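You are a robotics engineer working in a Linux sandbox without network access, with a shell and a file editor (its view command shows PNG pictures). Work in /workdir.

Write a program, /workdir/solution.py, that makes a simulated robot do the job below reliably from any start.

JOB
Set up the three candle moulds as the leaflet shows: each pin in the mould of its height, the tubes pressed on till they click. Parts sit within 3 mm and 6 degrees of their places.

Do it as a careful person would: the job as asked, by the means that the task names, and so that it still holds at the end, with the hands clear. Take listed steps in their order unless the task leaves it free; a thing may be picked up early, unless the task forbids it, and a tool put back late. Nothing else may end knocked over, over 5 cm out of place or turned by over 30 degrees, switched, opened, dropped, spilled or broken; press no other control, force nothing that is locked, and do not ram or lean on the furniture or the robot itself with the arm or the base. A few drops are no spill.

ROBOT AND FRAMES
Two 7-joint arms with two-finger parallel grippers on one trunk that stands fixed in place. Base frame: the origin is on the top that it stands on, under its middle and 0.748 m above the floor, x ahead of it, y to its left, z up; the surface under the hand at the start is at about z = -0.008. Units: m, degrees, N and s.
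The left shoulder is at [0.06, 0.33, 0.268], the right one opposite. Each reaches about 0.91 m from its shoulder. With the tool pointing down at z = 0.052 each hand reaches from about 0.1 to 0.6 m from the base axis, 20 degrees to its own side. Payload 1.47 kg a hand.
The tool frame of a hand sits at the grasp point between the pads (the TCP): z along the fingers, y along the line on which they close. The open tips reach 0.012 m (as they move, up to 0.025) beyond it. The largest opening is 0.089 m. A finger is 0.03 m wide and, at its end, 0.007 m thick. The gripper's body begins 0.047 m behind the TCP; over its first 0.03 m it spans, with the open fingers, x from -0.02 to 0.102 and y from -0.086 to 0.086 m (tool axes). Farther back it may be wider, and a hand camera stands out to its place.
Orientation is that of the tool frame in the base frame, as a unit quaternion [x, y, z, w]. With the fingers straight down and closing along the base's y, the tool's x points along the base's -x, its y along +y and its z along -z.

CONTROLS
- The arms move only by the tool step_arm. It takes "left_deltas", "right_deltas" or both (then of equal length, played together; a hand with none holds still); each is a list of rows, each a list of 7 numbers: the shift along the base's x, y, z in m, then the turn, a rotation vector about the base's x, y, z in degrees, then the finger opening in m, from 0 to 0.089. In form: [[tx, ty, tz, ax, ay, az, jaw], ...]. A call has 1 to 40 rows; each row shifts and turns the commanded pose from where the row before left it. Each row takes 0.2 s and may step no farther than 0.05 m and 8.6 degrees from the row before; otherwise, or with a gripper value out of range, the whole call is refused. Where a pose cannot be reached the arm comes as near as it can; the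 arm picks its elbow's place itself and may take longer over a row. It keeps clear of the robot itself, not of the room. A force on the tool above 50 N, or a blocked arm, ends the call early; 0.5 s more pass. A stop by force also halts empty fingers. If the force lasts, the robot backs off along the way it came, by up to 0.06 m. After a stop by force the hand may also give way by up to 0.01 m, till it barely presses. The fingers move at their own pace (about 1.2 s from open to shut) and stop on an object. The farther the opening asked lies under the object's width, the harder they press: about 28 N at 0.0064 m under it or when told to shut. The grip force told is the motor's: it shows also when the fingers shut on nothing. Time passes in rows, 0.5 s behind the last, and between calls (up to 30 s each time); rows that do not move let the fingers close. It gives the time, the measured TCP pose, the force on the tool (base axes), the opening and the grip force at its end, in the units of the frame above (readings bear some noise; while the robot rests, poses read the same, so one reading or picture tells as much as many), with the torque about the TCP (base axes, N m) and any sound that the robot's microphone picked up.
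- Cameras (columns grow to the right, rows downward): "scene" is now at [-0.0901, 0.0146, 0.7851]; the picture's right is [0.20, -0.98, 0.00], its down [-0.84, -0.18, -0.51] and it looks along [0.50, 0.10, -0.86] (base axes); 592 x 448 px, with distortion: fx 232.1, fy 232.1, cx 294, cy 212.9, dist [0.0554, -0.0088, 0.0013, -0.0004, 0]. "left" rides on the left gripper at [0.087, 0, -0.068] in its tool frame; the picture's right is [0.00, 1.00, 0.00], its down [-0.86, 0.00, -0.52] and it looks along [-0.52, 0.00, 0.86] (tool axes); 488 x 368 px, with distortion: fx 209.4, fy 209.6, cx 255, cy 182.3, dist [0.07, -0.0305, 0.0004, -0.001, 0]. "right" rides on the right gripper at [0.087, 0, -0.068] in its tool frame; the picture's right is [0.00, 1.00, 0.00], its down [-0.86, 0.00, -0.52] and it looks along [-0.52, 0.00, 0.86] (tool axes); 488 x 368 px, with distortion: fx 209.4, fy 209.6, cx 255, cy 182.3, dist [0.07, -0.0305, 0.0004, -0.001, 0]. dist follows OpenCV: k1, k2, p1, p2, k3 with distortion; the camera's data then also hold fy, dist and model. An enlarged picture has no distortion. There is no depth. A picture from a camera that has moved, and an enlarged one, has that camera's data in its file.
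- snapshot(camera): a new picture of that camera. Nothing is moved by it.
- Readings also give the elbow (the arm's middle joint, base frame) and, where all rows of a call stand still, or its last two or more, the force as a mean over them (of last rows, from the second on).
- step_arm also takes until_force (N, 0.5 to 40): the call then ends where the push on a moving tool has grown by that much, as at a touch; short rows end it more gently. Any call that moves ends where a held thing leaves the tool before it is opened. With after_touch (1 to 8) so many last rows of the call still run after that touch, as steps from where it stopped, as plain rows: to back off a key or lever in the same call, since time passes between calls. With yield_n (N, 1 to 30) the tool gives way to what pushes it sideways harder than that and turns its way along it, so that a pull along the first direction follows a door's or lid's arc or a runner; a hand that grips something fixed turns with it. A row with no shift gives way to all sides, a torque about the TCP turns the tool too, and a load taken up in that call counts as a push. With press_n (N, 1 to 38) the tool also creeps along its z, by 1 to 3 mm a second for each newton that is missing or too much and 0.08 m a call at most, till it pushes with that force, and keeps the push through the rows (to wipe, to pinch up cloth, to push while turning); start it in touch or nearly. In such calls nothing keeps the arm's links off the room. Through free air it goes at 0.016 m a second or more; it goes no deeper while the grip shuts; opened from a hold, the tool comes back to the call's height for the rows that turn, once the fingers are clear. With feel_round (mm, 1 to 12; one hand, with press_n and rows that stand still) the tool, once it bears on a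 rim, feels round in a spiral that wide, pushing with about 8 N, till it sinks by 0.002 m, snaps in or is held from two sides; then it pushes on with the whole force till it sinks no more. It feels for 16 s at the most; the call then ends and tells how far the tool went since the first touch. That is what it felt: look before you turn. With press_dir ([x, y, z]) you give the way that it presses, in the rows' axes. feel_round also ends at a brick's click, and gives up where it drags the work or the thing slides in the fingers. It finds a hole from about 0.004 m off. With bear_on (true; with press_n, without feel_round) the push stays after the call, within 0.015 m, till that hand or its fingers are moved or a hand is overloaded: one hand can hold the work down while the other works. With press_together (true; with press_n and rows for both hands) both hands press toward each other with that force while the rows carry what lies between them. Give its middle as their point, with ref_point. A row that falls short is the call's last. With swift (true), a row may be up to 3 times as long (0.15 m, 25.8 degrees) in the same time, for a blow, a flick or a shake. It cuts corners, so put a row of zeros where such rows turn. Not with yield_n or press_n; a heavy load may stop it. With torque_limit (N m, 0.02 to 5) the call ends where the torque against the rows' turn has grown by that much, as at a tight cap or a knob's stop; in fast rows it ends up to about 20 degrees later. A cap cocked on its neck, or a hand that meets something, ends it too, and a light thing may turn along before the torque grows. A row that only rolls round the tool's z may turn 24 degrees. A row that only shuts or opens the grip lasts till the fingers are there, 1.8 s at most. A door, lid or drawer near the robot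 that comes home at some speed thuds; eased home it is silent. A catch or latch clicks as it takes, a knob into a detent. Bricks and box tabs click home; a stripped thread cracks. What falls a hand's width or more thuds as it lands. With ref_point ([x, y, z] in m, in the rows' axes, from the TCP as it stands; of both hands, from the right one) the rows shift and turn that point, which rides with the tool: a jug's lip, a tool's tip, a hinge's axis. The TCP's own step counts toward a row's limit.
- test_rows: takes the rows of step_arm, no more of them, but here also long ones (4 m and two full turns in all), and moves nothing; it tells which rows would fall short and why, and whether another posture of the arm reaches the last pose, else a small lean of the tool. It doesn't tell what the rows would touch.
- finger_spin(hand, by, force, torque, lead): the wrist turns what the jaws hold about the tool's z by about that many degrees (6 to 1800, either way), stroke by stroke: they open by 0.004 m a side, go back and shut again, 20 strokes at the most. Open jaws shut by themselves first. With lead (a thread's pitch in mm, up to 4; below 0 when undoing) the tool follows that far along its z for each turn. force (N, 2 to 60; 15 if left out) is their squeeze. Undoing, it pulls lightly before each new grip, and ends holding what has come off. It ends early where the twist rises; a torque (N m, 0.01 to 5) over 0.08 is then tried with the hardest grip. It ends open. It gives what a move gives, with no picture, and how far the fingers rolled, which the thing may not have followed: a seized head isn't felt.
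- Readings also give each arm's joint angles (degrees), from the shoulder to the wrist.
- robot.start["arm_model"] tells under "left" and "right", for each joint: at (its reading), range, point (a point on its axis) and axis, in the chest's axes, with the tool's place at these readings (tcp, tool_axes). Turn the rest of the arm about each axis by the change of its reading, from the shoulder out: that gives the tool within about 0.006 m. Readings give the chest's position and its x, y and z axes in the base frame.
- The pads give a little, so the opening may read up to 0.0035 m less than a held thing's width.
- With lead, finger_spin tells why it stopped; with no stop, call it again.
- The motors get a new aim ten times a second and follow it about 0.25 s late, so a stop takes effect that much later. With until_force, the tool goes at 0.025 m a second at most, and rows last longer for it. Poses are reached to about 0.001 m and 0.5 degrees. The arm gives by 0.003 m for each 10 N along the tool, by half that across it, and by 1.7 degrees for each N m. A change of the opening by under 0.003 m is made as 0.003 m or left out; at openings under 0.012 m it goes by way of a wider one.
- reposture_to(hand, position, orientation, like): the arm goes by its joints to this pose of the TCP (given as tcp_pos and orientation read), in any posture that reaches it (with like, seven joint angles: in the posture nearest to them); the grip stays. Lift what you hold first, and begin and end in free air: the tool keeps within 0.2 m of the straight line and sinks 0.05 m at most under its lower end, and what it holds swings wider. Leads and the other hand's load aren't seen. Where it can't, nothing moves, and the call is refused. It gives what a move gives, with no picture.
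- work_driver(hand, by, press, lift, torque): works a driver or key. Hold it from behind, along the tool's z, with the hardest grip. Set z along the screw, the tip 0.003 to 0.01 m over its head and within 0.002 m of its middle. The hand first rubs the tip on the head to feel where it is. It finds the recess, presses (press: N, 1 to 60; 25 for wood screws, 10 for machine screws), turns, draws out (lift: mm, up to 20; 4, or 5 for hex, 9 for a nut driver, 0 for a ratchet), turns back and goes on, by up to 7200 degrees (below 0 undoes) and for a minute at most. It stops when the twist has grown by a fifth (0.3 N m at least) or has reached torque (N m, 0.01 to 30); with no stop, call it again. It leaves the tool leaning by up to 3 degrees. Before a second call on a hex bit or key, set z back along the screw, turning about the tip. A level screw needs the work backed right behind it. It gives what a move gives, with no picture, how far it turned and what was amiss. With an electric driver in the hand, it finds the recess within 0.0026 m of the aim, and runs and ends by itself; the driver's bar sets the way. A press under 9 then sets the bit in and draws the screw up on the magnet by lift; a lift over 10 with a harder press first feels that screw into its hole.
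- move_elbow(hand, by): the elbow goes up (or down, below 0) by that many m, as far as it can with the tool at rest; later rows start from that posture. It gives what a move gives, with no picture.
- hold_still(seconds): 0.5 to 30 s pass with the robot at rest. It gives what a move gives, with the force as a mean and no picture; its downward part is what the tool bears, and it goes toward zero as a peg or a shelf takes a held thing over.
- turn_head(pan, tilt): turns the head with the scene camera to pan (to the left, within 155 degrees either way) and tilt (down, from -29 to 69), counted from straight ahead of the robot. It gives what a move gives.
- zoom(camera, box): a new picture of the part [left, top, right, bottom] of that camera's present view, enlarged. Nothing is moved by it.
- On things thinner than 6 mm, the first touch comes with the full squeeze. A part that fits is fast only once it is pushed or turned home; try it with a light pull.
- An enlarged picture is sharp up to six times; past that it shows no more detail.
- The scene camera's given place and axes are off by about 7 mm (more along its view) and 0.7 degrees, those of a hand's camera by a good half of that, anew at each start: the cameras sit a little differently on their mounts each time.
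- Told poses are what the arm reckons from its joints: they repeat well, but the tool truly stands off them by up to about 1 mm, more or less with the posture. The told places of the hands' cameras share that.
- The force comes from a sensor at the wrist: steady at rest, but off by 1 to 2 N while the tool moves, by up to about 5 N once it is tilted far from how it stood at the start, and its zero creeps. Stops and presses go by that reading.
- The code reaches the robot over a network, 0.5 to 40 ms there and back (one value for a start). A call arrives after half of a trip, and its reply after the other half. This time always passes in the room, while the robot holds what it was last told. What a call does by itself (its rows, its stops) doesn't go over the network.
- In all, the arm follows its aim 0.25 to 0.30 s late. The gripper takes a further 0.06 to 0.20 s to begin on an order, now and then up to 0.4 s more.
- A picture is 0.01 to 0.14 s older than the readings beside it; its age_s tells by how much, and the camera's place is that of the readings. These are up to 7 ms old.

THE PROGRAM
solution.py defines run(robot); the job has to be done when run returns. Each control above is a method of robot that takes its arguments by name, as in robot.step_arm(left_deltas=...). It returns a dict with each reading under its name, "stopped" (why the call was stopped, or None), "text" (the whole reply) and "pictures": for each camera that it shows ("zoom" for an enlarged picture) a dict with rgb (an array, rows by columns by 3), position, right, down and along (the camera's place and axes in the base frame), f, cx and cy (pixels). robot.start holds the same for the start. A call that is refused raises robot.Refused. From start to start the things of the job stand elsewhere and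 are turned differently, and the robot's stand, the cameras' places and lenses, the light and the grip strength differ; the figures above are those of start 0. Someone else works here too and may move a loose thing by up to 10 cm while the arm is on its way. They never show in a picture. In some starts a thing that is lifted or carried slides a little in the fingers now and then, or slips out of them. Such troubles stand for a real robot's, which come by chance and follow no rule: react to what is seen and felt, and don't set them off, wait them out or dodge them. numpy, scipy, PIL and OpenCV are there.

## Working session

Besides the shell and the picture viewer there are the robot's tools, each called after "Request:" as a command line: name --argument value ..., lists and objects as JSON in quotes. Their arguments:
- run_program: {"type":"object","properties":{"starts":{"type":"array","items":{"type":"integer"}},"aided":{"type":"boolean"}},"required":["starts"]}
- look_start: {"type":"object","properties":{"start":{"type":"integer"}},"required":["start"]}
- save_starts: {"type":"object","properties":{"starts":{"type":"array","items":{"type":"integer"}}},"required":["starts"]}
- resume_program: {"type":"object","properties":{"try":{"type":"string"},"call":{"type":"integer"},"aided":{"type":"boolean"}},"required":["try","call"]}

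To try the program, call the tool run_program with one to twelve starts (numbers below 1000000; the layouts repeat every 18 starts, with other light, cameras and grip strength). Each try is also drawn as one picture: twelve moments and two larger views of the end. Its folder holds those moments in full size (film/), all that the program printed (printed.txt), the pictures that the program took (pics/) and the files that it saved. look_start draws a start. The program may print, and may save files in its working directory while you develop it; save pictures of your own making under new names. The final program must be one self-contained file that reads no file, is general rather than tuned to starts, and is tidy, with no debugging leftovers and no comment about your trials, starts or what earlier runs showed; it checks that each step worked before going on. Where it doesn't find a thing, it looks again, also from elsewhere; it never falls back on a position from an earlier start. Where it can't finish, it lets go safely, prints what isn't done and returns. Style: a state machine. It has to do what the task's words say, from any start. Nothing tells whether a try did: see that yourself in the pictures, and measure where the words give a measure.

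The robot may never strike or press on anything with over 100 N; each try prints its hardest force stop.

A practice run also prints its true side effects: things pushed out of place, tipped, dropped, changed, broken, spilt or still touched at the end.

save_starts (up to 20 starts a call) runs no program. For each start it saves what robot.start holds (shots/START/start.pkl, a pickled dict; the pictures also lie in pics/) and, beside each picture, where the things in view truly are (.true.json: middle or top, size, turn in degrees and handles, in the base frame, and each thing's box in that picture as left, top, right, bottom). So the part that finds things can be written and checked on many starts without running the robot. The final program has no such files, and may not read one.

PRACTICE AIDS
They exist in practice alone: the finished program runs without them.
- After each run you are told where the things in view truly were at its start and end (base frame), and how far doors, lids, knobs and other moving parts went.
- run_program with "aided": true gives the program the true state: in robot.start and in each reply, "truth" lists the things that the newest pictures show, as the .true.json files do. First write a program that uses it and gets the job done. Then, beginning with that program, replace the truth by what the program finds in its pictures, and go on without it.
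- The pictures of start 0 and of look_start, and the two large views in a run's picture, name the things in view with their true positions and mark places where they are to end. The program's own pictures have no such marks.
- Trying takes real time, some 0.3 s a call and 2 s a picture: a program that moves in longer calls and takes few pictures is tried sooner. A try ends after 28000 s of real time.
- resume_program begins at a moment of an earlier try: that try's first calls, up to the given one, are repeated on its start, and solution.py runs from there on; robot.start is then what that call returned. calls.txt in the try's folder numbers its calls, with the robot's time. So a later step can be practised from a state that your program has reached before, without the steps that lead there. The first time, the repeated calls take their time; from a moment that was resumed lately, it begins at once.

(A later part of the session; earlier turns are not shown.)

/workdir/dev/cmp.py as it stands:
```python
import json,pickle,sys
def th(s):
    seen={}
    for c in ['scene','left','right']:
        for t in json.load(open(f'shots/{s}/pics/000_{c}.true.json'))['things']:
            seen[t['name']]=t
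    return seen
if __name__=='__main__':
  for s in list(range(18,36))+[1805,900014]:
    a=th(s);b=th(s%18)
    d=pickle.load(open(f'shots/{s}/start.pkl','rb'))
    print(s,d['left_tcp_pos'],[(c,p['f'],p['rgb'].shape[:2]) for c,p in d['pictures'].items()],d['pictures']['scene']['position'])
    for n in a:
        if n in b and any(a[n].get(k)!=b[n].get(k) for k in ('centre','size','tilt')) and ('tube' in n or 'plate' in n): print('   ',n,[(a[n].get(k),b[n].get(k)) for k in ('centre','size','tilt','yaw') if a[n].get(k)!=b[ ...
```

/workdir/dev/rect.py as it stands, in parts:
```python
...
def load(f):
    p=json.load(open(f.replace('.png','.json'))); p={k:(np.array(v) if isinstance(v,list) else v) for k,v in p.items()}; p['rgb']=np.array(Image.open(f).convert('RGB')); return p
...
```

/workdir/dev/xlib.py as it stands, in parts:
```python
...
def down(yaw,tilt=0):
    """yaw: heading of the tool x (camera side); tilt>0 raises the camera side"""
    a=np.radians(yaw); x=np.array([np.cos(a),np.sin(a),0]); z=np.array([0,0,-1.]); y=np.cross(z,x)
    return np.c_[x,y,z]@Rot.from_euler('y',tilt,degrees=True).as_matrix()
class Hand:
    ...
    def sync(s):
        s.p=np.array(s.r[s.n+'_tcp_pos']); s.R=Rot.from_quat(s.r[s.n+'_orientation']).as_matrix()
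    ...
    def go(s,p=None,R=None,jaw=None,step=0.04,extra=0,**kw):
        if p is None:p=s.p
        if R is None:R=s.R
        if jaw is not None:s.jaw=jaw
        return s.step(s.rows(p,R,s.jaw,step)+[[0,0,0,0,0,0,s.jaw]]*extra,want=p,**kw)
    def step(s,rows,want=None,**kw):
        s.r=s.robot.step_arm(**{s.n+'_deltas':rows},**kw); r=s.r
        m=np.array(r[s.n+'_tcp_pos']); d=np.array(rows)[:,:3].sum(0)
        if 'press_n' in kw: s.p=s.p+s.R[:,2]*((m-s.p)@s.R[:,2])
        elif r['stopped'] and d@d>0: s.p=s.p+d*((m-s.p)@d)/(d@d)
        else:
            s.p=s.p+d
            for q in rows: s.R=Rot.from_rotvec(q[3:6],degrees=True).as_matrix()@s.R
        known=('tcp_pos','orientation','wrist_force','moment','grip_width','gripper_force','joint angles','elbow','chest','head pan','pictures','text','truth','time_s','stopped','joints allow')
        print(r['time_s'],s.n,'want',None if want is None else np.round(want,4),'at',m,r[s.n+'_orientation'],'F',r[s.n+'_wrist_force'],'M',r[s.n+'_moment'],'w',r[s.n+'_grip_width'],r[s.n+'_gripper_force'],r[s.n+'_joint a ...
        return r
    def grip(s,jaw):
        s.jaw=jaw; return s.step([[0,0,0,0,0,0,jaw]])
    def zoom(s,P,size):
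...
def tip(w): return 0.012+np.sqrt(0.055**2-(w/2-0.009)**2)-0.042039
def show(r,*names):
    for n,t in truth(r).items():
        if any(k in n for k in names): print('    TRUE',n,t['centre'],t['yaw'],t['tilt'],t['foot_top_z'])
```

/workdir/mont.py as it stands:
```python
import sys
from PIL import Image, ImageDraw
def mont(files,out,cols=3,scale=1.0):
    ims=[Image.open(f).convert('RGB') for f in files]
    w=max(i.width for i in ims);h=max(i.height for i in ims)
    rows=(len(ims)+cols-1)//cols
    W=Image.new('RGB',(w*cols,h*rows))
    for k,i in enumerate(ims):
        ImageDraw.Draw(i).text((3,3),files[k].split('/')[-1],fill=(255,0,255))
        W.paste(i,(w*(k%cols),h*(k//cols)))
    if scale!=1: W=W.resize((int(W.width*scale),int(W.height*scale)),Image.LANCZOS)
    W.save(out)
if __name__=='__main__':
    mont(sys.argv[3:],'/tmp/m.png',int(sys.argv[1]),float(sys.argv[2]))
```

```bash
cd /workdir; d=$(ls -d runs/* | tail -1); grep -vE "^(left_|right_[toejmg]|chest|head|time_s)" $d/printed.txt | sed -E "s/'left_mean force[^]]*\], //; s/\[[-0-9., ]{35,}\]//; s/: the force on the tool changed.*got//" | cut -c1-250 ;  python3 mont.py 4 0.9 $(ls $d/pics/*.png | tail -n +4 )
```

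```text
3.0 left want [0.36 0.3  0.25] at [0.3597 0.3002 0.25  ] [0.708, -0.706, -0.003, 0.001] F [0.2, 0.0, 0.0] M [0.01, 0.02, 0.02] w 0.0888 0.1  None {}
4.8 left want [0.383  0.337  0.0955] at [0.3828 0.3369 0.0948] [0.708, -0.706, -0.002, -0.001] F [0.2, 0.0, 0.1] M [0.01, 0.04, 0.02] w 0.0548 0.1  None {}
5.8 left want [0.383  0.337  0.0293] at [0.3826 0.3368 0.0291] [0.708, -0.706, -0.002, 0.0] F [0.0, 0.1, 0.5] M [-0.01, 0.01, 0.0] w 0.0548 0.0  None {}
7.7 left want None at [0.3827 0.3367 0.0293] [0.708, -0.706, -0.002, -0.001] F [0.2, 0.0, 0.4] M [0.01, 0.03, 0.01] w 0.0324 12.1  None {'right_mean force': [-0.01, -0.02, -0.08]}
8.9 left want [0.383  0.337  0.1155] at [0.3827 0.337  0.1159] [0.708, -0.706, -0.001, -0.001] F [-0.1, 0.2, -0.8] M [-0.02, 0.0, 0.0] w 0.0324 11.8  None {}
11.3 left want [0.34   0.156  0.1215] at [0.34   0.1561 0.121 ] [0.708, -0.706, -0.002, -0.001] F [0.2, 0.3, -0.2] M [-0.03, 0.04, 0.01] w 0.0324 12.3  None {}
12.3 left want [0.34   0.156  0.0473] at [0.3403 0.1561 0.0474] [0.708, -0.706, -0.001, -0.001] F [0.0, 0.1, 0.0] M [0.0, 0.01, 0.01] w 0.0324 12.0  None {}
13.9 left want [0.34   0.156  0.0453] at [0.3404 0.1559 0.0454] [0.708, -0.706, -0.002, -0.001] F [0.1, 0.1, -0.1] M [0.0, 0.01, 0.02] w 0.0324 11.6  None {}
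16.0 left want [0.34   0.156  0.0303] at [0.3411 0.1549 0.0366] [0.708, -0.706, -0.001, -0.001] F [0.9, 0.0, -1.0] M [-0.08, -0.05, 0.01] w 0.032 11.7  stopped in row 8 (left hand) {}
17.2 left want None at [0.3397 0.1558 0.0365] [0.708, -0.706, -0.001, -0.001] F [0.1, 0.0, -0.1] M [0.0, 0.02, 0.02] w 0.0548 0.0  None {'right_mean force': [-0.06, 0.02, -0.07]}
18.2 left want [0.34   0.156  0.0815] at [0.3399 0.156  0.0826] [0.708, -0.707, 0.0, -0.001] F [0.5, -0.2, 0.2] M [0.03, 0.07, 0.01] w 0.0548 0.0  None {}
    TRUE mould plate [0.34, 0.156, -0.001] 171.0 0 [-0.008, 0.007]
    TRUE medium mould plug [0.341, 0.155, 0.013] -95.0 0 [0.003, 0.023]
    TRUE medium centring cap [0.326, -0.18, 0.003] -86.0 0 [-0.004, 0.009]
    TRUE medium mould tube [0.422, -0.097, 0.027] -86.0 0 [-0.004, 0.059]
19.4 left want [0.34   0.156  0.2015] at [0.3402 0.1552 0.2026] [0.708, -0.707, 0.001, -0.001] F [0.2, 0.0, -0.2] M [0.0, 0.02, 0.01] w 0.0548 0.0  None {}
22.6 left want [0.294 0.489 0.194] at [0.2948 0.4885 0.1944] [0.708, -0.707, 0.001, -0.002] F [0.2, 0.0, 0.0] M [0.0, 0.03, 0.01] w 0.0296 0.0  None {}
24.6 left want [0.294 0.489 0.104] at [0.2945 0.4889 0.1049] [0.708, -0.707, 0.001, -0.002] F [0.2, 0.0, -0.1] M [0.01, 0.03, 0.01] w 0.0296 0.0  None {}
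25.4 left want [0.294 0.489 0.074] at [0.2939 0.4897 0.0746] [0.708, -0.706, 0.001, -0.001] F [0.3, 0.1, 0.1] M [-0.01, 0.04, 0.01] w 0.0296 0.1  None {}
27.0 left want None at [0.2942 0.4887 0.0748] [0.708, -0.706, 0.001, -0.001] F [0.1, 0.0, 0.1] M [0.02, 0.02, 0.01] w 0.004 25.3  None {'right_mean force': [-0.01, -0.1, -0.06]}
28.4 left want [0.294 0.489 0.204] at [0.2935 0.489  0.2041] [0.708, -0.706, 0.0, 0.0] F [-0.2, -0.1, -0.2] M [0.03, -0.04, 0.0] w 0.004 24.8  None {}
30.8 left want [0.34   0.156  0.2015] at [0.3398 0.1554 0.202 ] [0.708, -0.706, 0.001, -0.001] F [0.2, 0.4, -0.3] M [-0.04, 0.02, 0.0] w 0.004 25.0  None {}
32.0 left want [0.34   0.156  0.1105] at [0.3404 0.1557 0.1106] [0.708, -0.706, 0.001, -0.001] F [-0.3, 0.4, -0.2] M [-0.05, -0.06, 0.02] w 0.004 25.4  None {}
32.8 left want [0.34   0.156  0.1045] at [0.3401 0.1557 0.1055] [0.708, -0.706, 0.001, -0.001] F [0.3, 0.2, 0.0] M [-0.02, 0.04, 0.01] w 0.004 25.2  None {}
    TRUE medium wick pin [0.34, 0.156, 0.066] -95.0 0 [0.026, 0.105]
35.5 left want [0.34   0.156  0.0775] at [0.3401 0.1556 0.0886] [0.708, -0.706, 0.001, -0.001] F [0.5, -0.1, 0.6] M [-0.01, 0.01, 0.01] w 0.004 25.5  stopped in row 10 (left hand) {}
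    TRUE mould plate [0.34, 0.156, -0.001] 171.0 0 [-0.008, 0.007]
    TRUE medium mould plug [0.341, 0.155, 0.013] -95.0 0 [0.002, 0.023]
    TRUE medium wick pin [0.34, 0.156, 0.049] -97.0 1 [0.009, 0.088]
    TRUE medium centring cap [0.326, -0.18, 0.003] -86.0 0 [-0.004, 0.009]
    TRUE medium mould tube [0.422, -0.097, 0.027] -86.0 0 [-0.004, 0.059]
36.7 left want None at [0.3401 0.1556 0.0885] [0.708, -0.706, 0.001, -0.001] F [0.1, 0.0, 0.2] M [0.01, 0.02, 0.01] w 0.03 0.2  None {'right_mean force': [0.0, -0.15, -0.12]}
37.7 left want [0.34   0.156  0.1515] at [0.3399 0.1554 0.1519] [0.708, -0.706, 0.002, -0.001] F [0.2, -0.2, -0.2] M [0.04, 0.02, 0.01] w 0.03 0.0  None {}
    TRUE mould plate [0.34, 0.156, -0.001] 171.0 0 [-0.008, 0.007]
    TRUE medium mould plug [0.341, 0.155, 0.013] -95.0 0 [0.002, 0.023]
    TRUE medium wick pin [0.34, 0.156, 0.049] -97.0 1 [0.009, 0.088]
    TRUE medium centring cap [0.326, -0.18, 0.003] -86.0 0 [-0.004, 0.009]
    TRUE medium mould tube [0.422, -0.097, 0.027] -86.0 0 [-0.004, 0.059]
39.5 left want [0.33 0.35 0.25] at [0.3293 0.3505 0.2493] [0.708, -0.706, 0.002, 0.001] F [0.4, -0.1, 0.2] M [0.03, 0.06, 0.02] w 0.03 0.0  None {}
42.6 right want [ 0.422 -0.097  0.246] at [ 0.4216 -0.0971  0.2467] [0.707, 0.707, 0.0, -0.001] F [0.1, -0.1, 0.1] M [0.02, 0.0, 0.0] w 0.0648 0.0  None {}
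44.0 right want [ 0.422 -0.097  0.096] at [ 0.4222 -0.098   0.0968] [0.708, 0.706, -0.002, -0.001] F [-0.1, -0.2, 0.1] M [0.02, -0.02, 0.0] w 0.0648 0.1  None {}
45.0 right want [ 0.422 -0.097  0.059] at [ 0.4217 -0.0977  0.0595] [0.707, 0.707, 0.0, 0.001] F [-0.1, -0.3, -0.1] M [0.03, -0.03, 0.01] w 0.0648 0.0  None {}
47.2 right want None at [ 0.4217 -0.0977  0.0596] [0.707, 0.707, 0.0, 0.001] F [-0.1, -0.3, 0.0] M [0.03, -0.03, 0.01] w 0.0388 26.8  None {'right_mean force': [-0.11, -0.27, 0.03]}
48.6 right want [ 0.422 -0.097  0.196] at [ 0.4217 -0.0977  0.1967] [0.707, 0.707, 0.0, 0.001] F [-0.1, -0.2, -0.3] M [0.03, -0.01, 0.02] w 0.0388 26.6  None {}
50.6 right want [0.34   0.156  0.2015] at [0.34   0.1554 0.2023] [0.708, 0.707, 0.0, 0.001] F [0.0, -0.4, -0.5] M [0.06, -0.01, 0.0] w 0.0388 27.1  None {}
51.8 right want [0.34   0.156  0.0945] at [0.3402 0.1552 0.0947] [0.708, 0.707, 0.001, 0.002] F [-0.4, -0.4, -0.5] M [0.04, -0.06, 0.0] w 0.0388 27.5  None {}
52.6 right want [0.34   0.156  0.0885] at [0.3395 0.155  0.0891] [0.707, 0.707, 0.0, 0.001] F [0.0, -0.1, -0.6] M [0.03, -0.01, 0.01] w 0.0388 26.8  None {}
    TRUE mould plate [0.34, 0.156, -0.001] 171.0 0 [-0.008, 0.007]
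    TRUE medium mould plug [0.341, 0.155, 0.013] -95.0 0 [0.002, 0.023]
    TRUE medium wick pin [0.34, 0.156, 0.049] -97.0 1 [0.009, 0.088]
    TRUE medium centring cap [0.326, -0.18, 0.003] -86.0 0 [-0.004, 0.009]
    TRUE medium mould tube [0.339, 0.156, 0.057] -86.0 0 [0.025, 0.089]
53.8 right want None at [0.3395 0.1551 0.0869] [0.707, 0.707, 0.0, 0.001] F [0.0, -0.3, -0.5] M [0.03, -0.01, 0.01] w 0.0388 27.2  None {'right_mean force': [-0.07, -0.19, -0.46]}
55.0 right want None at [0.3395 0.1551 0.0848] [0.707, 0.707, 0.0, 0.001] F [0.0, -0.4, -0.5] M [0.05, 0.01, 0.02] w 0.0388 27.3  None {'right_mean force': [-0.02, -0.38, -0.56]}
56.2 right want None at [0.3398 0.1551 0.0828] [0.708, 0.707, 0.001, 0.002] F [1.1, -0.2, -0.3] M [0.04, -0.06, 0.01] w 0.0388 27.1  None {'right_mean force': [0.68, -0.32, -0.05]}
57.4 right want None at [0.34   0.155  0.0805] [0.707, 0.707, 0.001, 0.002] F [0.5, -0.2, -0.3] M [0.01, -0.08, 0.01] w 0.0388 27.6  None {'right_mean force': [0.63, -0.33, -0.11]}
58.6 right want None at [0.3397 0.155  0.0794] [0.707, 0.707, 0.001, 0.002] F [0.2, -0.2, -0.4] M [0.05, -0.07, 0.02] w 0.0388 27.8  None {'right_mean force': [0.26, -0.26, -0.25]}
59.8 right want None at [0.34   0.1549 0.0771] [0.707, 0.707, 0.001, 0.002] F [0.2, -0.4, -0.3] M [0.06, -0.03, 0.01] w 0.0388 26.9  None {'right_mean force': [0.16, -0.39, -0.31]}
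61.0 right want None at [0.34   0.1549 0.0748] [0.707, 0.707, 0.001, 0.002] F [0.0, -0.4, -0.3] M [0.03, -0.03, 0.01] w 0.0388 27.1  None {'right_mean force': [-0.02, -0.33, -0.28]}
62.2 right want None at [0.3403 0.1552 0.0744] [0.708, 0.707, 0.001, 0.002] F [-0.7, -1.3, 2.7] M [-0.01, -0.04, 0.0] w 0.0388 26.9  None {'right_mean force': [-0.65, -1.15, 2.68]}
63.4 right want None at [0.3403 0.1553 0.0744] [0.708, 0.707, 0.001, 0.002] F [-0.6, -1.9, 5.2] M [-0.08, -0.05, 0.0] w 0.0388 27.1  None {'right_mean force': [-0.56, -2.06, 5.08]}
64.5 right want None at [0.3405 0.1559 0.0741] [0.708, 0.707, 0.001, 0.002] F [-1.1, -2.2, 7.7] M [-0.1, 0.03, -0.01] w 0.0388 27.7  None {'right_mean force': [-1.2, -2.39, 7.81]}
65.7 right want None at [0.3406 0.1565 0.0734] [0.708, 0.707, 0.001, 0.0] F [-2.0, -2.8, 10.6] M [-0.08, 0.09, -0.02] w 0.0388 27.8  None {'right_mean force': [-2.04, -2.51, 10.42]}
66.9 right want None at [0.3409 0.1567 0.0733] [0.708, 0.707, 0.001, 0.0] F [-2.9, -3.8, 13.1] M [-0.11, 0.11, -0.03] w 0.0388 27.1  None {'right_mean force': [-2.87, -3.98, 13.07]}
right_wrist_force: [-2.9, -3.8, 13.1]
right joints allow a turn about the tool's z of: [240.0, -180.0]
69.5 right want None at [0.3412 0.1601 0.0391] [0.707, 0.707, 0.004, -0.002] F [-8.1, -7.3, 31.5] M [-0.29, 0.17, 0.01] w 0.038 26.2  None {'right_mean force': [-4.31, -3.94, 20.9]}
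right_wrist_force: [-8.1, -7.3, 31.5]
right joints allow a turn about the tool's z of: [240.0, -180.0]
    TRUE mould plate [0.34, 0.156, -0.001] 171.0 0 [-0.008, 0.007]
    TRUE medium mould plug [0.341, 0.156, 0.011] -95.0 0 [0.001, 0.022]
    TRUE medium wick pin [0.342, 0.157, 0.047] -96.0 3 [0.008, 0.087]
    TRUE medium centring cap [0.326, -0.18, 0.003] -86.0 0 [-0.004, 0.009]
    TRUE medium mould tube [0.341, 0.156, 0.041] -79.0 0 [0.009, 0.072]
71.6 right want None at [0.341  0.1599 0.0399] [0.707, 0.707, 0.004, -0.002] F [-0.1, -0.4, 0.3] M [0.06, -0.03, 0.01] w 0.0644 0.1  None {'right_mean force': [-0.22, -0.4, 0.37]}
72.8 right want [0.34   0.156  0.1515] at [0.3396 0.1547 0.1327] [0.707, 0.707, 0.002, 0.001] F [-0.5, -0.4, -0.4] M [0.06, -0.07, 0.0] w 0.0644 0.0  None {}
    TRUE mould plate [0.34, 0.156, -0.001] 171.0 0 [-0.008, 0.007]
    TRUE medium mould plug [0.341, 0.156, 0.011] -95.0 0 [0.001, 0.022]
    TRUE medium wick pin [0.342, 0.157, 0.047] -96.0 3 [0.008, 0.087]
    TRUE medium centring cap [0.326, -0.18, 0.003] -86.0 0 [-0.004, 0.009]
    TRUE medium mould tube [0.341, 0.156, 0.041] -79.0 0 [0.009, 0.073]
75.3 right want [ 0.326 -0.18   0.156] at [ 0.3249 -0.1812  0.1368] [0.683, 0.73, 0.001, -0.001] F [-0.2, 0.1, 0.0] M [-0.03, -0.02, 0.01] w 0.0644 0.1  None {}
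76.5 right want [ 0.326 -0.18   0.056] at [ 0.325  -0.1804  0.0367] [0.683, 0.73, -0.003, 0.001] F [-0.5, -0.2, -0.1] M [0.04, -0.07, 0.0] w 0.0644 0.1  None {}
78.6 right want [ 0.326  -0.18    0.0221] at [ 0.3297 -0.179   0.015 ] [0.683, 0.73, -0.014, -0.012] F [0.8, -2.0, 5.8] M [0.04, -0.17, -0.1] w 0.062 2.0  stopped in row 1 (right hand): the force on the tool passed its limit at 52 N (the readings are
80.3 right want None at [ 0.3334 -0.177   0.0193] [0.683, 0.731, -0.004, -0.007] F [-2.3, -1.5, 20.7] M [-0.08, -0.6, -0.02] w 0.0464 24.4  None {'right_mean force': [-4.51, -4.6, 21.51], 'stops so far': '1, the hardest at 52 N'}
82.0 right want [ 0.326 -0.18   0.156] at [ 0.3263 -0.1798  0.1565] [0.683, 0.731, -0.014, -0.014] F [-0.2, -0.3, -0.2] M [0.04, -0.03, 0.0] w 0.0464 24.3  None {'stops so far': '1, the hardest at 52 N'}
84.6 right want [0.34   0.156  0.1615] at [0.3408 0.1564 0.1605] [0.081, 0.997, -0.019, -0.003] F [0.0, -0.1, 0.0] M [0.01, -0.01, 0.01] w 0.046 23.1  None {'stops so far': '1, the hardest at 52 N'}
85.6 right want [0.34   0.156  0.1186] at [0.3411 0.1556 0.119 ] [0.078, 0.997, -0.017, -0.003] F [-0.1, -0.3, 0.3] M [0.05, -0.03, 0.01] w 0.046 23.3  None {'stops so far': '1, the hardest at 52 N'}
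86.4 right want [0.34   0.156  0.1136] at [0.3415 0.1555 0.1139] [0.078, 0.997, -0.017, -0.003] F [-0.2, -0.4, -0.1] M [0.06, -0.03, 0.02] w 0.046 23.2  None {'stops so far': '1, the hardest at 52 N'}
89.8 right want [0.34   0.156  0.0866] at [0.3411 0.1562 0.0879] [0.078, 0.997, -0.016, -0.003] F [0.3, -0.1, 1.7] M [0.09, -0.04, 0.0] w 0.046 23.5  None {'stops so far': '1, the hardest at 52 N'}
    TRUE mould plate [0.34, 0.156, -0.001] 171.0 0 [-0.008, 0.007]
    TRUE medium mould plug [0.341, 0.156, 0.011] -95.0 0 [0.001, 0.022]
    TRUE medium wick pin [0.341, 0.156, 0.047] -96.0 1 [0.008, 0.087]
    TRUE medium centring cap [0.342, 0.156, 0.072] -15.0 2 [0.065, 0.08]
    TRUE medium mould tube [0.341, 0.156, 0.041] -79.0 0 [0.009, 0.073]
91.0 right want None at [0.3409 0.1559 0.0872] [0.078, 0.997, -0.016, -0.003] F [-0.2, -0.3, 0.1] M [0.04, -0.04, 0.01] w 0.0652 0.0  None {'right_mean force': [-0.05, -0.14, 0.44], 'stops so far': '1, the hardest at 52 N'}
92.0 right want [0.34   0.156  0.1515] at [0.3407 0.1556 0.1521] [0.078, 0.997, -0.015, -0.002] F [0.3, -0.2, -0.1] M [0.02, 0.04, 0.01] w 0.0652 0.0  None {'stops so far': '1, the hardest at 52 N'}
    TRUE mould plate [0.34, 0.156, -0.001] 171.0 0 [-0.008, 0.007]
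    TRUE medium mould plug [0.341, 0.156, 0.011] -95.0 0 [0.001, 0.022]
    TRUE medium wick pin [0.341, 0.156, 0.047] -96.0 0 [0.008, 0.087]
    TRUE medium centring cap [0.341, 0.156, 0.072] -16.0 0 [0.065, 0.078]
    TRUE medium mould tube [0.341, 0.156, 0.041] -79.0 0 [0.009, 0.073]
```

View /tmp/m.png

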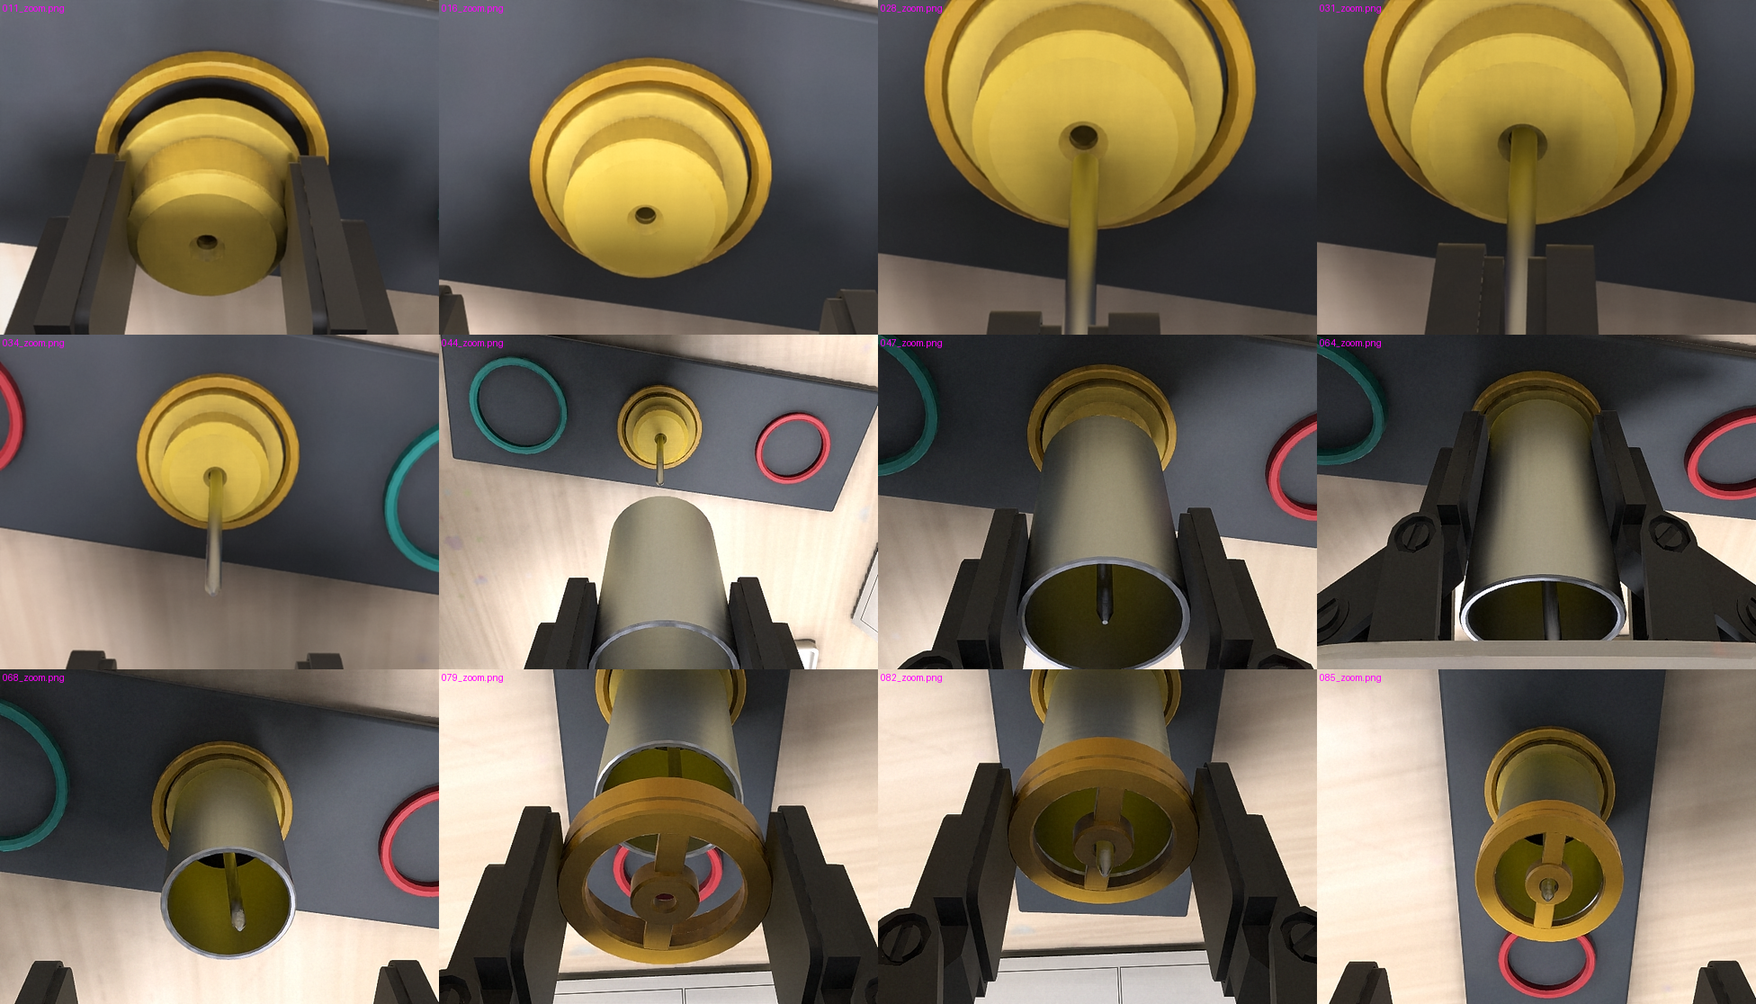

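```bash
cd /workdir; grep -n -i -E "click|sound|heard|thud" runs/007_start0/printed.txt | cut -c1-300; grep -A26 "^69.5" runs/007_start0/printed.txt | cut -c1-300 | tail -n +2; grep "^78.6" runs/007_start0/printed.txt | cut -c180-700;  sed -n 50,60p runs/007_start0/calls.txt; sed -n 5,14p runs/007_start0/calls.txt
```

```text
time_s: 69.5
left_tcp_pos: [0.3293, 0.35, 0.2496]
left_orientation: [0.708, -0.706, 0.001, -0.001]
left_wrist_force: [0.2, -0.1, 0.1]
left_mean force: [0.18, -0.1, 0.04]
left_moment: [0.03, 0.04, 0.01]
left_grip_width: 0.03
left_gripper_force: 0.1
left_joint angles: [15.3, -43.6, -15.4, 148.5, -11.0, 74.3, -82.8]
left_elbow: [-0.096, 0.3871, 0.5152]
right_tcp_pos: [0.3412, 0.1601, 0.0391]
right_orientation: [0.707, 0.707, 0.004, -0.002]
right_wrist_force: [-8.1, -7.3, 31.5]
right_mean force: [-4.31, -3.94, 20.9]
right_moment: [-0.29, 0.17, 0.01]
right_grip_width: 0.038
right_gripper_force: 26.2
right_joint angles: [87.4, 36.6, -30.6, 104.9, 25.6, 45.0, -46.6]
right_elbow: [0.0962, -0.1201, 0.4761]
right joints allow a turn about the tool's z of: [240.0, -180.0]
chest position: [-0.0001, 0.0, 0.2681]
chest axes: [[1.0, 0.0, 0.0004], [0.0, 1.0, 0.0002], [-0.0004, -0.0002, 1.0]]
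head pan, tilt: [11.8, 59.5]
    TRUE mould plate [0.34, 0.156, -0.001] 171.0 0 [-0.008, 0.007]
    TRUE medium mould plug [0.341, 0.156, 0.011] -95.0 0 [0.001, 0.022]
    TRUE medium wick pin [0.342, 0.157, 0.047] -96.0 3 [0.008, 0.087]
, 3.4, 21.7, -67.6] stopped in row 1 (right hand): the force on the tool passed its limit at 52 N (the readings are from after the stop); the commanded pose is now the measured one {'stops so far': '1, the hardest at 52 N'}
50 65.7 s step_arm
51 66.9 s step_arm
52 69.5 s step_arm
53 69.5 s zoom
54 71.6 s step_arm
55 72.8 s step_arm
56 72.9 s zoom
57 75.3 s step_arm
58 76.5 s step_arm
59 78.6 s step_arm
60 80.3 s step_arm
5 8.9 s step_arm
6 11.3 s step_arm
7 12.3 s step_arm
8 13.9 s step_arm
9 14.0 s zoom
10 16.0 s step_arm
11 17.2 s step_arm
12 18.2 s step_arm
13 18.2 s zoom
14 19.4 s step_arm
```

```bash
cd /workdir; python3 - <<'E'
s=open('dev/xlib.py').read()
s=s.replace("'joints allow')","'joints allow','mean force','stops so')").replace("r[s.n+'_joint angles'],r['stopped']","(r['stopped'] or '')[:70]").replace("'at',m,r[s.n+'_orientation'],","'at',m,")
open('dev/xlib.py','w').write(s)
E
cat > dev/e4.py <<'E'
def run(robot):
    L=Hand(robot,'left');R=Hand(robot,'right');R.jaw=0
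    Z=np.array([0,0,1.]);G=np.array([0.34,0.156,0.0015])
    print(robot.test_rows(right_deltas=[[0,0,0.1,0,0,0,0],[0.5,0,0,0,0,0,0]]))
    R.go(R.p-Z*0.02,step=0.002,until_force=4)
    R.grip(0.06);R.go(R.p+Z*0.04);R.sync();R.grip(0.031)
    show(R.zoom(G+Z*0.04,0.1),'medium mould')
    R.go(R.p-Z*0.025,step=0.002,until_force=3)
    for k in range(18):
        r=R.step([[0,0,-0.002,0,0,0,R.jaw],[0]*6+[R.jaw],[0]*6+[R.jaw]])
        if k%4==3:show(R.zoom(G+Z*0.04,0.1),'medium mould')
        if r['right_wrist_force'][2]>42:break
    show(R.zoom(G+Z*0.04,0.1),'medium mould')
    R.go(R.p+Z*0.05);R.sync();R.grip(0.06);R.go([0.341,0.156,0.072]);R.grip(0);R.go(R.p+Z*0.03,step=0.003,until_force=10)
    show(R.zoom(G+Z*0.04,0.1),'medium mould','plate')
E
cat dev/xlib.py dev/e4.py > solution.py; sed -n 36,41p runs/007_start0/calls.txt
```

```text
36 50.6 s zoom
37 51.8 s step_arm
38 52.6 s step_arm
39 52.6 s zoom
40 53.8 s step_arm
41 55.0 s step_arm
```

Request:
resume_program --try "007_start0" --call 38 --aided true

```text
start 0: the program ran to its end; ended at 92 s after 32 calls; force stops 0; side effects: cm tube1 is still touched; picture: runs/008_start0/film.png
truly, at the start (base frame, m): mould plate middle [0.34, 0.156, -0.001], turned 171.0 degrees; small mould plug middle [0.39, 0.412, 0.006], turned -95.0 degrees; small centring cap middle [0.331, -0.256, 0.003], turned -86.0 degrees; medium mould plug middle [0.383, 0.337, 0.006], turned -95.0 degrees; medium centring cap middle [0.326, -0.18, 0.003], turned -86.0 degrees; large mould plug middle [0.396, 0.488, 0.006], turned -95.0 degrees; large centring cap middle [0.322, -0.103, 0.003], turned -86.0 degrees; small mould tube middle [0.451, -0.326, 0.008], turned -123.0 degrees; medium mould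 tube middle [0.422, -0.097, 0.027], turned -86.0 degrees; large mould tube middle [0.404, -0.222, 0.018], turned -45.0 degrees; leaflet middle [0.613, 0.183, 0.124], turned -92.0 degrees; yellow t-shirt middle [0.629, -0.258, 0.025], its own corners (two of the hem, then the upper outer ends) [[0.534, -0.295, -0.005], [0.626, -0.294, -0.007], [0.701, -0.327, -0.005], [0.59, -0.165, -0.007]], the middle of its top edge [0.721, -0.213, 0.002], 23% lying open; tube tray middle [0.377, -0.177, -0.003], turned -86.0 degrees; plug tray middle [0.346, 0.416, 0.001], turned -95.0 degrees
truly, at the end (base frame, m): mould plate middle [0.34, 0.156, -0.001], turned 171.0 degrees; small mould plug middle [0.39, 0.412, 0.006], turned -95.0 degrees; small centring cap middle [0.331, -0.256, 0.003], turned -86.0 degrees; medium mould plug middle [0.34, 0.155, 0.032], turned -93.0 degrees; medium wick pin middle [0.342, 0.154, 0.068], turned -93.0 degrees; medium centring cap middle [0.326, -0.18, 0.003], turned -86.0 degrees; large mould plug middle [0.396, 0.488, 0.006], turned -95.0 degrees; large centring cap middle [0.322, -0.103, 0.003], turned -86.0 degrees; small mould tube middle [0.451, -0.326, 0.008], turned -123.0 degrees; medium mould tube middle [0.341, 0.156, 0.06], turned -85.0 degrees; large mould tube middle [0.411, -0.217, 0.018], turned 34.0 degrees; plug tray middle [0.346, 0.416, 0.001], turned -95.0 degrees; leaflet middle [0.613, 0.183, 0.124], turned -92.0 degrees; tube tray middle [0.377, -0.177, -0.003], turned -86.0 degrees
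truly, parts that move: iron heat dial turns from 0 (shut) to 270 (open) degrees: 0 at the start, 0 to 0 on the way, 0 at the end
6.0 1 [0.009, 0.074]
67.7 right want None at [0.3409 0.1574 0.0973] F [-2.9, -3.3, 14.9] M [-0.11, 0.15, 0.01] w 0.0316 2.1  {}
68.9 right want None at [0.3408 0.1569 0.0967] F [-3.1, -3.8, 17.6] M [-0.12, 0.15, 0.0] w 0.0316 2.4  {}
70.9 right want None at [0.3406 0.1575 0.0968] F [-3.1, -3.5, 18.1] M [-0.2, 0.23, 0.01] w 0.0288 0.1  {}
72.7 right want None at [0.3403 0.1569 0.0958] F [-5.4, -6.6, 23.3] M [-0.28, 0.27, -0.04] w 0.0288 3.9  {'heard': 'snap'}
    TRUE medium mould plug [0.341, 0.156, 0.011] -96.0 1 [0.001, 0.022]
    TRUE medium mould tube [0.341, 0.157, 0.04] -87.0 1 [0.008, 0.072]
74.0 right want None at [0.3401 0.1574 0.0957] F [-6.6, -7.2, 26.1] M [-0.33, 0.38, -0.03] w 0.0288 4.8  {}
75.1 right want None at [0.3402 0.1575 0.0956] F [-7.3, -9.0, 30.4] M [-0.38, 0.46, -0.02] w 0.0292 4.9  {}
76.3 right want None at [0.3403 0.1577 0.0956] F [-8.0, -10.6, 33.4] M [-0.44, 0.53, -0.03] w 0.0296 5.9  {}
77.5 right want None at [0.3405 0.1579 0.0955] F [-9.2, -12.1, 36.8] M [-0.5, 0.6, -0.03] w 0.03 7.2  {}
    TRUE medium mould plug [0.34, 0.156, 0.011] -96.0 1 [0.001, 0.022]
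    TRUE medium mould tube [0.341, 0.157, 0.04] -87.0 1 [0.007, 0.072]
78.8 right want None at [0.3406 0.1578 0.0954] F [-10.1, -12.4, 40.0] M [-0.52, 0.68, -0.02] w 0.03 7.7  {}
80.5 right want None at [0.3404 0.1588 0.0944] F [-10.7, -12.8, 41.1] M [-0.6, 0.63, -0.06] w 0.0324 9.5  {}
82.3 right want None at [0.3406 0.1589 0.0943] F [-10.9, -12.6, 43.4] M [-0.6, 0.66, -0.02] w 0.0328 10.5  {}
    TRUE medium mould plug [0.34, 0.156, 0.011] -96.0 1 [0.0, 0.022]
    TRUE medium mould tube [0.341, 0.157, 0.04] -88.0 1 [0.007, 0.072]
83.4 right want [0.3399 0.1546 0.1186] at [0.3398 0.1552 0.1181] F [-0.3, -0.1, 0.0] M [0.02, -0.05, 0.01] w 0.0392 1.2 stopped in row 2 (right hand): the held thing left the tool; the comma {}
84.8 right want None at [0.3398 0.1552 0.118 ] F [-0.2, -0.2, -0.1] M [0.03, -0.02, 0.0] w 0.06 0.1  {}
86.5 right want [0.341 0.156 0.072] at [0.3408 0.1562 0.0728] F [-0.2, -0.4, -0.1] M [0.05, -0.02, 0.01] w 0.06 0.1  {}
89.3 right want None at [0.3407 0.1559 0.0728] F [-0.6, 0.8, 1.6] M [0.08, -0.02, 0.03] w 0.0388 26.8  {}
91.9 right want [0.341 0.156 0.102] at [0.3412 0.1557 0.1016] F [0.0, -0.3, -1.0] M [0.04, -0.01, 0.01] w 0.0388 26.2  {}
    TRUE mould plate [0.34, 0.156, -0.001] 171.0 0 [-0.008, 0.007]
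    TRUE medium mould plug [0.34, 0.155, 0.032] -93.0 1 [0.021, 0.042]
    TRUE medium mould tube [0.341, 0.156, 0.06] -85.0 1 [0.028, 0.092]
```

```bash
cd /workdir; head -20 runs/008_start0/printed.txt | cut -c1-700
```

```text
{'stopped': None, 'text': 'right hand would fall short: row 2 (row 2: the arm is stretched; short by 0.27 m and 0.0 degrees; no clear posture reaches the last pose from here)', 'right hand would fall short': 'row 2 (row 2: the arm is stretched; short by 0.27 m and 0.0 degrees; no clear posture reaches the last pose from here)', 'truth': [{'name': 'mould plate', 'centre': [0.34, 0.156, -0.001], 'size': [0.273, 0.088, 0.016], 'yaw': 171.0, 'tilt': 0, 'foot_top_z': [-0.008, 0.007]}, {'name': 'small mould plug', 'centre': [0.39, 0.412, 0.006], 'size': [0.039, 0.039, 0.02], 'yaw': -95.0, 'tilt': 0, 'foot_top_z': [-0.005, 0.016]}, {'name': 'small centring cap', 'centre': [0.331, -0.256, 0.003], 's
55.4 right want [0.3392 0.1554 0.069 ] at [0.3402 0.1551 0.0744] F [0.0, -0.5, 0.5] M [0.02, 0.0, 0.0] w 0.0388 27.4 stopped in row 11 (right hand): the force on the tool changed by as mu {}
56.5 right want None at [0.3394 0.1549 0.0745] F [-0.3, -0.2, -0.1] M [0.03, -0.05, 0.01] w 0.0596 0.0  {}
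57.5 right want [0.3392 0.1554 0.1144] at [0.3399 0.1546 0.1143] F [-0.2, -0.3, 0.0] M [0.03, -0.04, 0.0] w 0.0596 0.2  {}
58.9 right want None at [0.34   0.1548 0.1146] F [-0.1, -0.3, -0.1] M [0.05, -0.03, 0.0] w 0.0308 0.1  {}
    TRUE medium mould plug [0.341, 0.155, 0.013] -95.0 0 [0.002, 0.023]
    TRUE medium mould tube [0.34, 0.156, 0.042] -86.0 0 [0.011, 0.074]
61.7 right want [0.3399 0.1546 0.0893] at [0.3397 0.1556 0.0986] F [-0.2, -0.4, 0.4] M [0.06, -0.05, 0.02] w 0.0308 0.2 stopped in row 11 (right hand): the force on the tool changed by as mu {}
62.9 right want None at [0.3399 0.1558 0.0986] F [-0.8, -1.1, 3.5] M [0.0, -0.02, 0.01] w 0.0308 0.4  {}
64.1 right want None at [0.34   0.1561 0.0984] F [-0.6, -1.6, 6.2] M [0.0, -0.02, 0.01] w 0.0308 0.3  {}
65.3 right want None at [0.3402 0.1565 0.0981] F [-1.1, -1.1, 8.7] M [0.0, 0.02, 0.0] w 0.0308 0.5  {}
66.5 right want None at [0.3405 0.1569 0.0975] F [-1.5, -1.6, 10.5] M [-0.05, 0.07, 0.0] w 0.0312 0.9  {}
    TRUE medium mould plug [0.341, 0.156, 0.012] -95.0 1 [0.001, 0.023]
    TRUE medium mould tube [0.341, 0.157, 0.041] -86.0 1 [0.009, 0.074]
67.7 right want None at [0.3409 0.1574 0.0973] F [-2.9, -3.3, 14.9] M [-0.11, 0.15, 0.01] w 0.0316 2.1  {}
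68.9 right want None at [0.3408 0.1569 0.0967] F [-3.1, -3.8, 17.6] M [-0.12, 0.15, 0.0] w 0.0316 2.4  {}
70.9 right want None at [0.3406 0.1575 0.0968] F [-3.1, -3.5, 18.1] M [-0.2, 0.23, 0.01] w 0.0288 0.1  {}
72.7 right want None at [0.3403 0.1569 0.0958] F [-5.4, -6.6, 23.3] M [-0.28, 0.27, -0.04] w 0.0288 3.9  {'heard': 'snap'}
    TRUE medium mould plug [0.341, 0.156, 0.011] -96.0 1 [0.001, 0.022]
    TRUE medium mould tube [0.341, 0.157, 0.04] -87.0 1 [0.008, 0.072]
```

```bash
cd /workdir
python3 - <<'E'
import sys; sys.path.insert(0,'dev')
import numpy as np
from cmp import th
from rect import load
for s in range(18):
    t=th(s); t.update(th(s+18))
    a=np.array(t['medium mould plug']['centre']);b=np.array(t['small mould plug']['centre']); u=(b-a)/np.linalg.norm(b-a); n=np.array([-u[1],u[0],0])
    print(s,[round(float(np.hypot(*(b+n*0.104+u*k*0.07-[0.06,0.33,0])[:2])),3) for k in (-1,0,1)],end='; ')
p=load('runs/002_start0/pics/010_zoom.png')
P=[]
for uv in [(516,181),(516,122)]:
    dd=p['along']+p['right']*(uv[0]-p['cx'])/p['f']+p['down']*(uv[1]-p['cy'])/p['f']; P.append(p['position']+dd*(0.008-p['position'][2])/dd[2])
d=P[0]-P[1];print(P,np.degrees(np.arctan2(d[1],d[0])))
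E
cat > dev/e5.py <<'E'
def run(robot):
    L=Hand(robot,'left');R=Hand(robot,'right')
    Z=np.array([0,0,1.])
    def J(h): print('   J',h.r[h.n+'_joint angles'],h.r[h.n+'_elbow'],h.r[h.n+'_orientation'])
    L.go([0.36,0.3,0.25],down(-90));J(L)
    for x in (0.26,0.24,0.22,0.2,0.18,0.16):
        print(x,robot.test_rows(left_deltas=[[x-0.36,0.03,-0.08,0,0,0,0.03],[0,0,-0.11,0,0,0,0.03]])['text'])
    P=np.array([0.451,-0.326,0.008]);a=np.radians(156);u=np.array([np.cos(a),np.sin(a),0])
    G=P+u*0.0195
    R.go(G+Z*0.15,down(156),jaw=0.055);J(R);R.go(G+Z*0.06);R.zoom(P,0.1);R.go(G+Z*(tip(0.033)-0.009),step=0.005,until_force=8);R.grip(0);R.zoom(P,0.1)
    R.go(G+Z*0.2);R.go([0.33,-0.2,0.2],down(45));J(R);R.go([0.33,-0.1,0.2],down(-90));J(R)
    A=down(-90,-45);H=np.array([0.33,-0.02,0.17])
    R.go(H,A);J(R)
    top=H+A@[-0.044,0,tip(0.033)-0.009]
    zB=A[:,0]
    for sgn in (1,):
        xB=np.array([sgn*1.,0,0]);B=np.c_[xB,np.cross(zB,xB),zB]
        L.go(top-zB*0.12,B,jaw=0.055);J(L)
        L.go(top-zB*0.05);robot.snapshot(camera='left');L.zoom(top+zB*0.02,0.08)
        L.go(top-zB*0.003,step=0.005,until_force=8);J(L);robot.snapshot(camera='scene');robot.snapshot(camera='right');show(L.zoom(top+zB*0.02,0.08),'small mould t')
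        L.grip(0);R.grip(0.055);R.go(H-A[:,2]*0.05+A[:,0]*0.0);show(L.zoom(top+zB*0.02,0.08),'small mould t')
        R.go([0.33,-0.25,0.25],down(-90))
        L.go([0.33,0.05,0.2],down(0));show(L.zoom(L.p-Z*0.02,0.08),'small mould t')
    A=down(-90,-90);H=np.array([0.33,-0.02,0.22])
    R.go([0.33,-0.15,0.25],A);J(R)
    L.go([0.33,0.15,0.25],np.c_[[1,0,0],np.cross([0,-1,0],[1,0,0]),[0,-1,0]]);J(L)
    R.go(H,A);J(R);L.go([0.33,0.08,0.22]);J(L);robot.snapshot(camera='scene')
E
cat dev/xlib.py dev/e5.py > solution.py
```

```text
0 [0.221, 0.244, 0.283]; 1 [0.229, 0.237, 0.263]; 2 [0.184, 0.2, 0.237]; 3 [0.194, 0.207, 0.241]; 4 [0.215, 0.241, 0.283]; 5 [0.257, 0.262, 0.284]; 6 [0.197, 0.213, 0.248]; 7 [0.265, 0.251, 0.257]; 8 [0.191, 0.204, 0.238]; 9 [0.211, 0.236, 0.276]; 10 [0.166, 0.201, 0.251]; 11 [0.21, 0.244, 0.291]; 12 [0.19, 0.206, 0.241]; 13 [0.256, 0.255, 0.274]; 14 [0.149, 0.172, 0.217]; 15 [0.247, 0.267, 0.302]; 16 [0.268, 0.278, 0.305]; 17 [0.189, 0.202, 0.237]; [array([ 0.43911553, -0.32499381,  0.008     ]), array([ 0.48526785, -0.32676575,  0.008     ])] 177.80130293179195
```

```bash
cd /workdir; sed -i 's/radians(156)/radians(178)/; s/R.go(G+Z\*0.15,down(156)/R.go(G+Z*0.15,down(178)/' dev/e5.py; cat dev/xlib.py dev/e5.py > solution.py
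```

```text
(no output)
```

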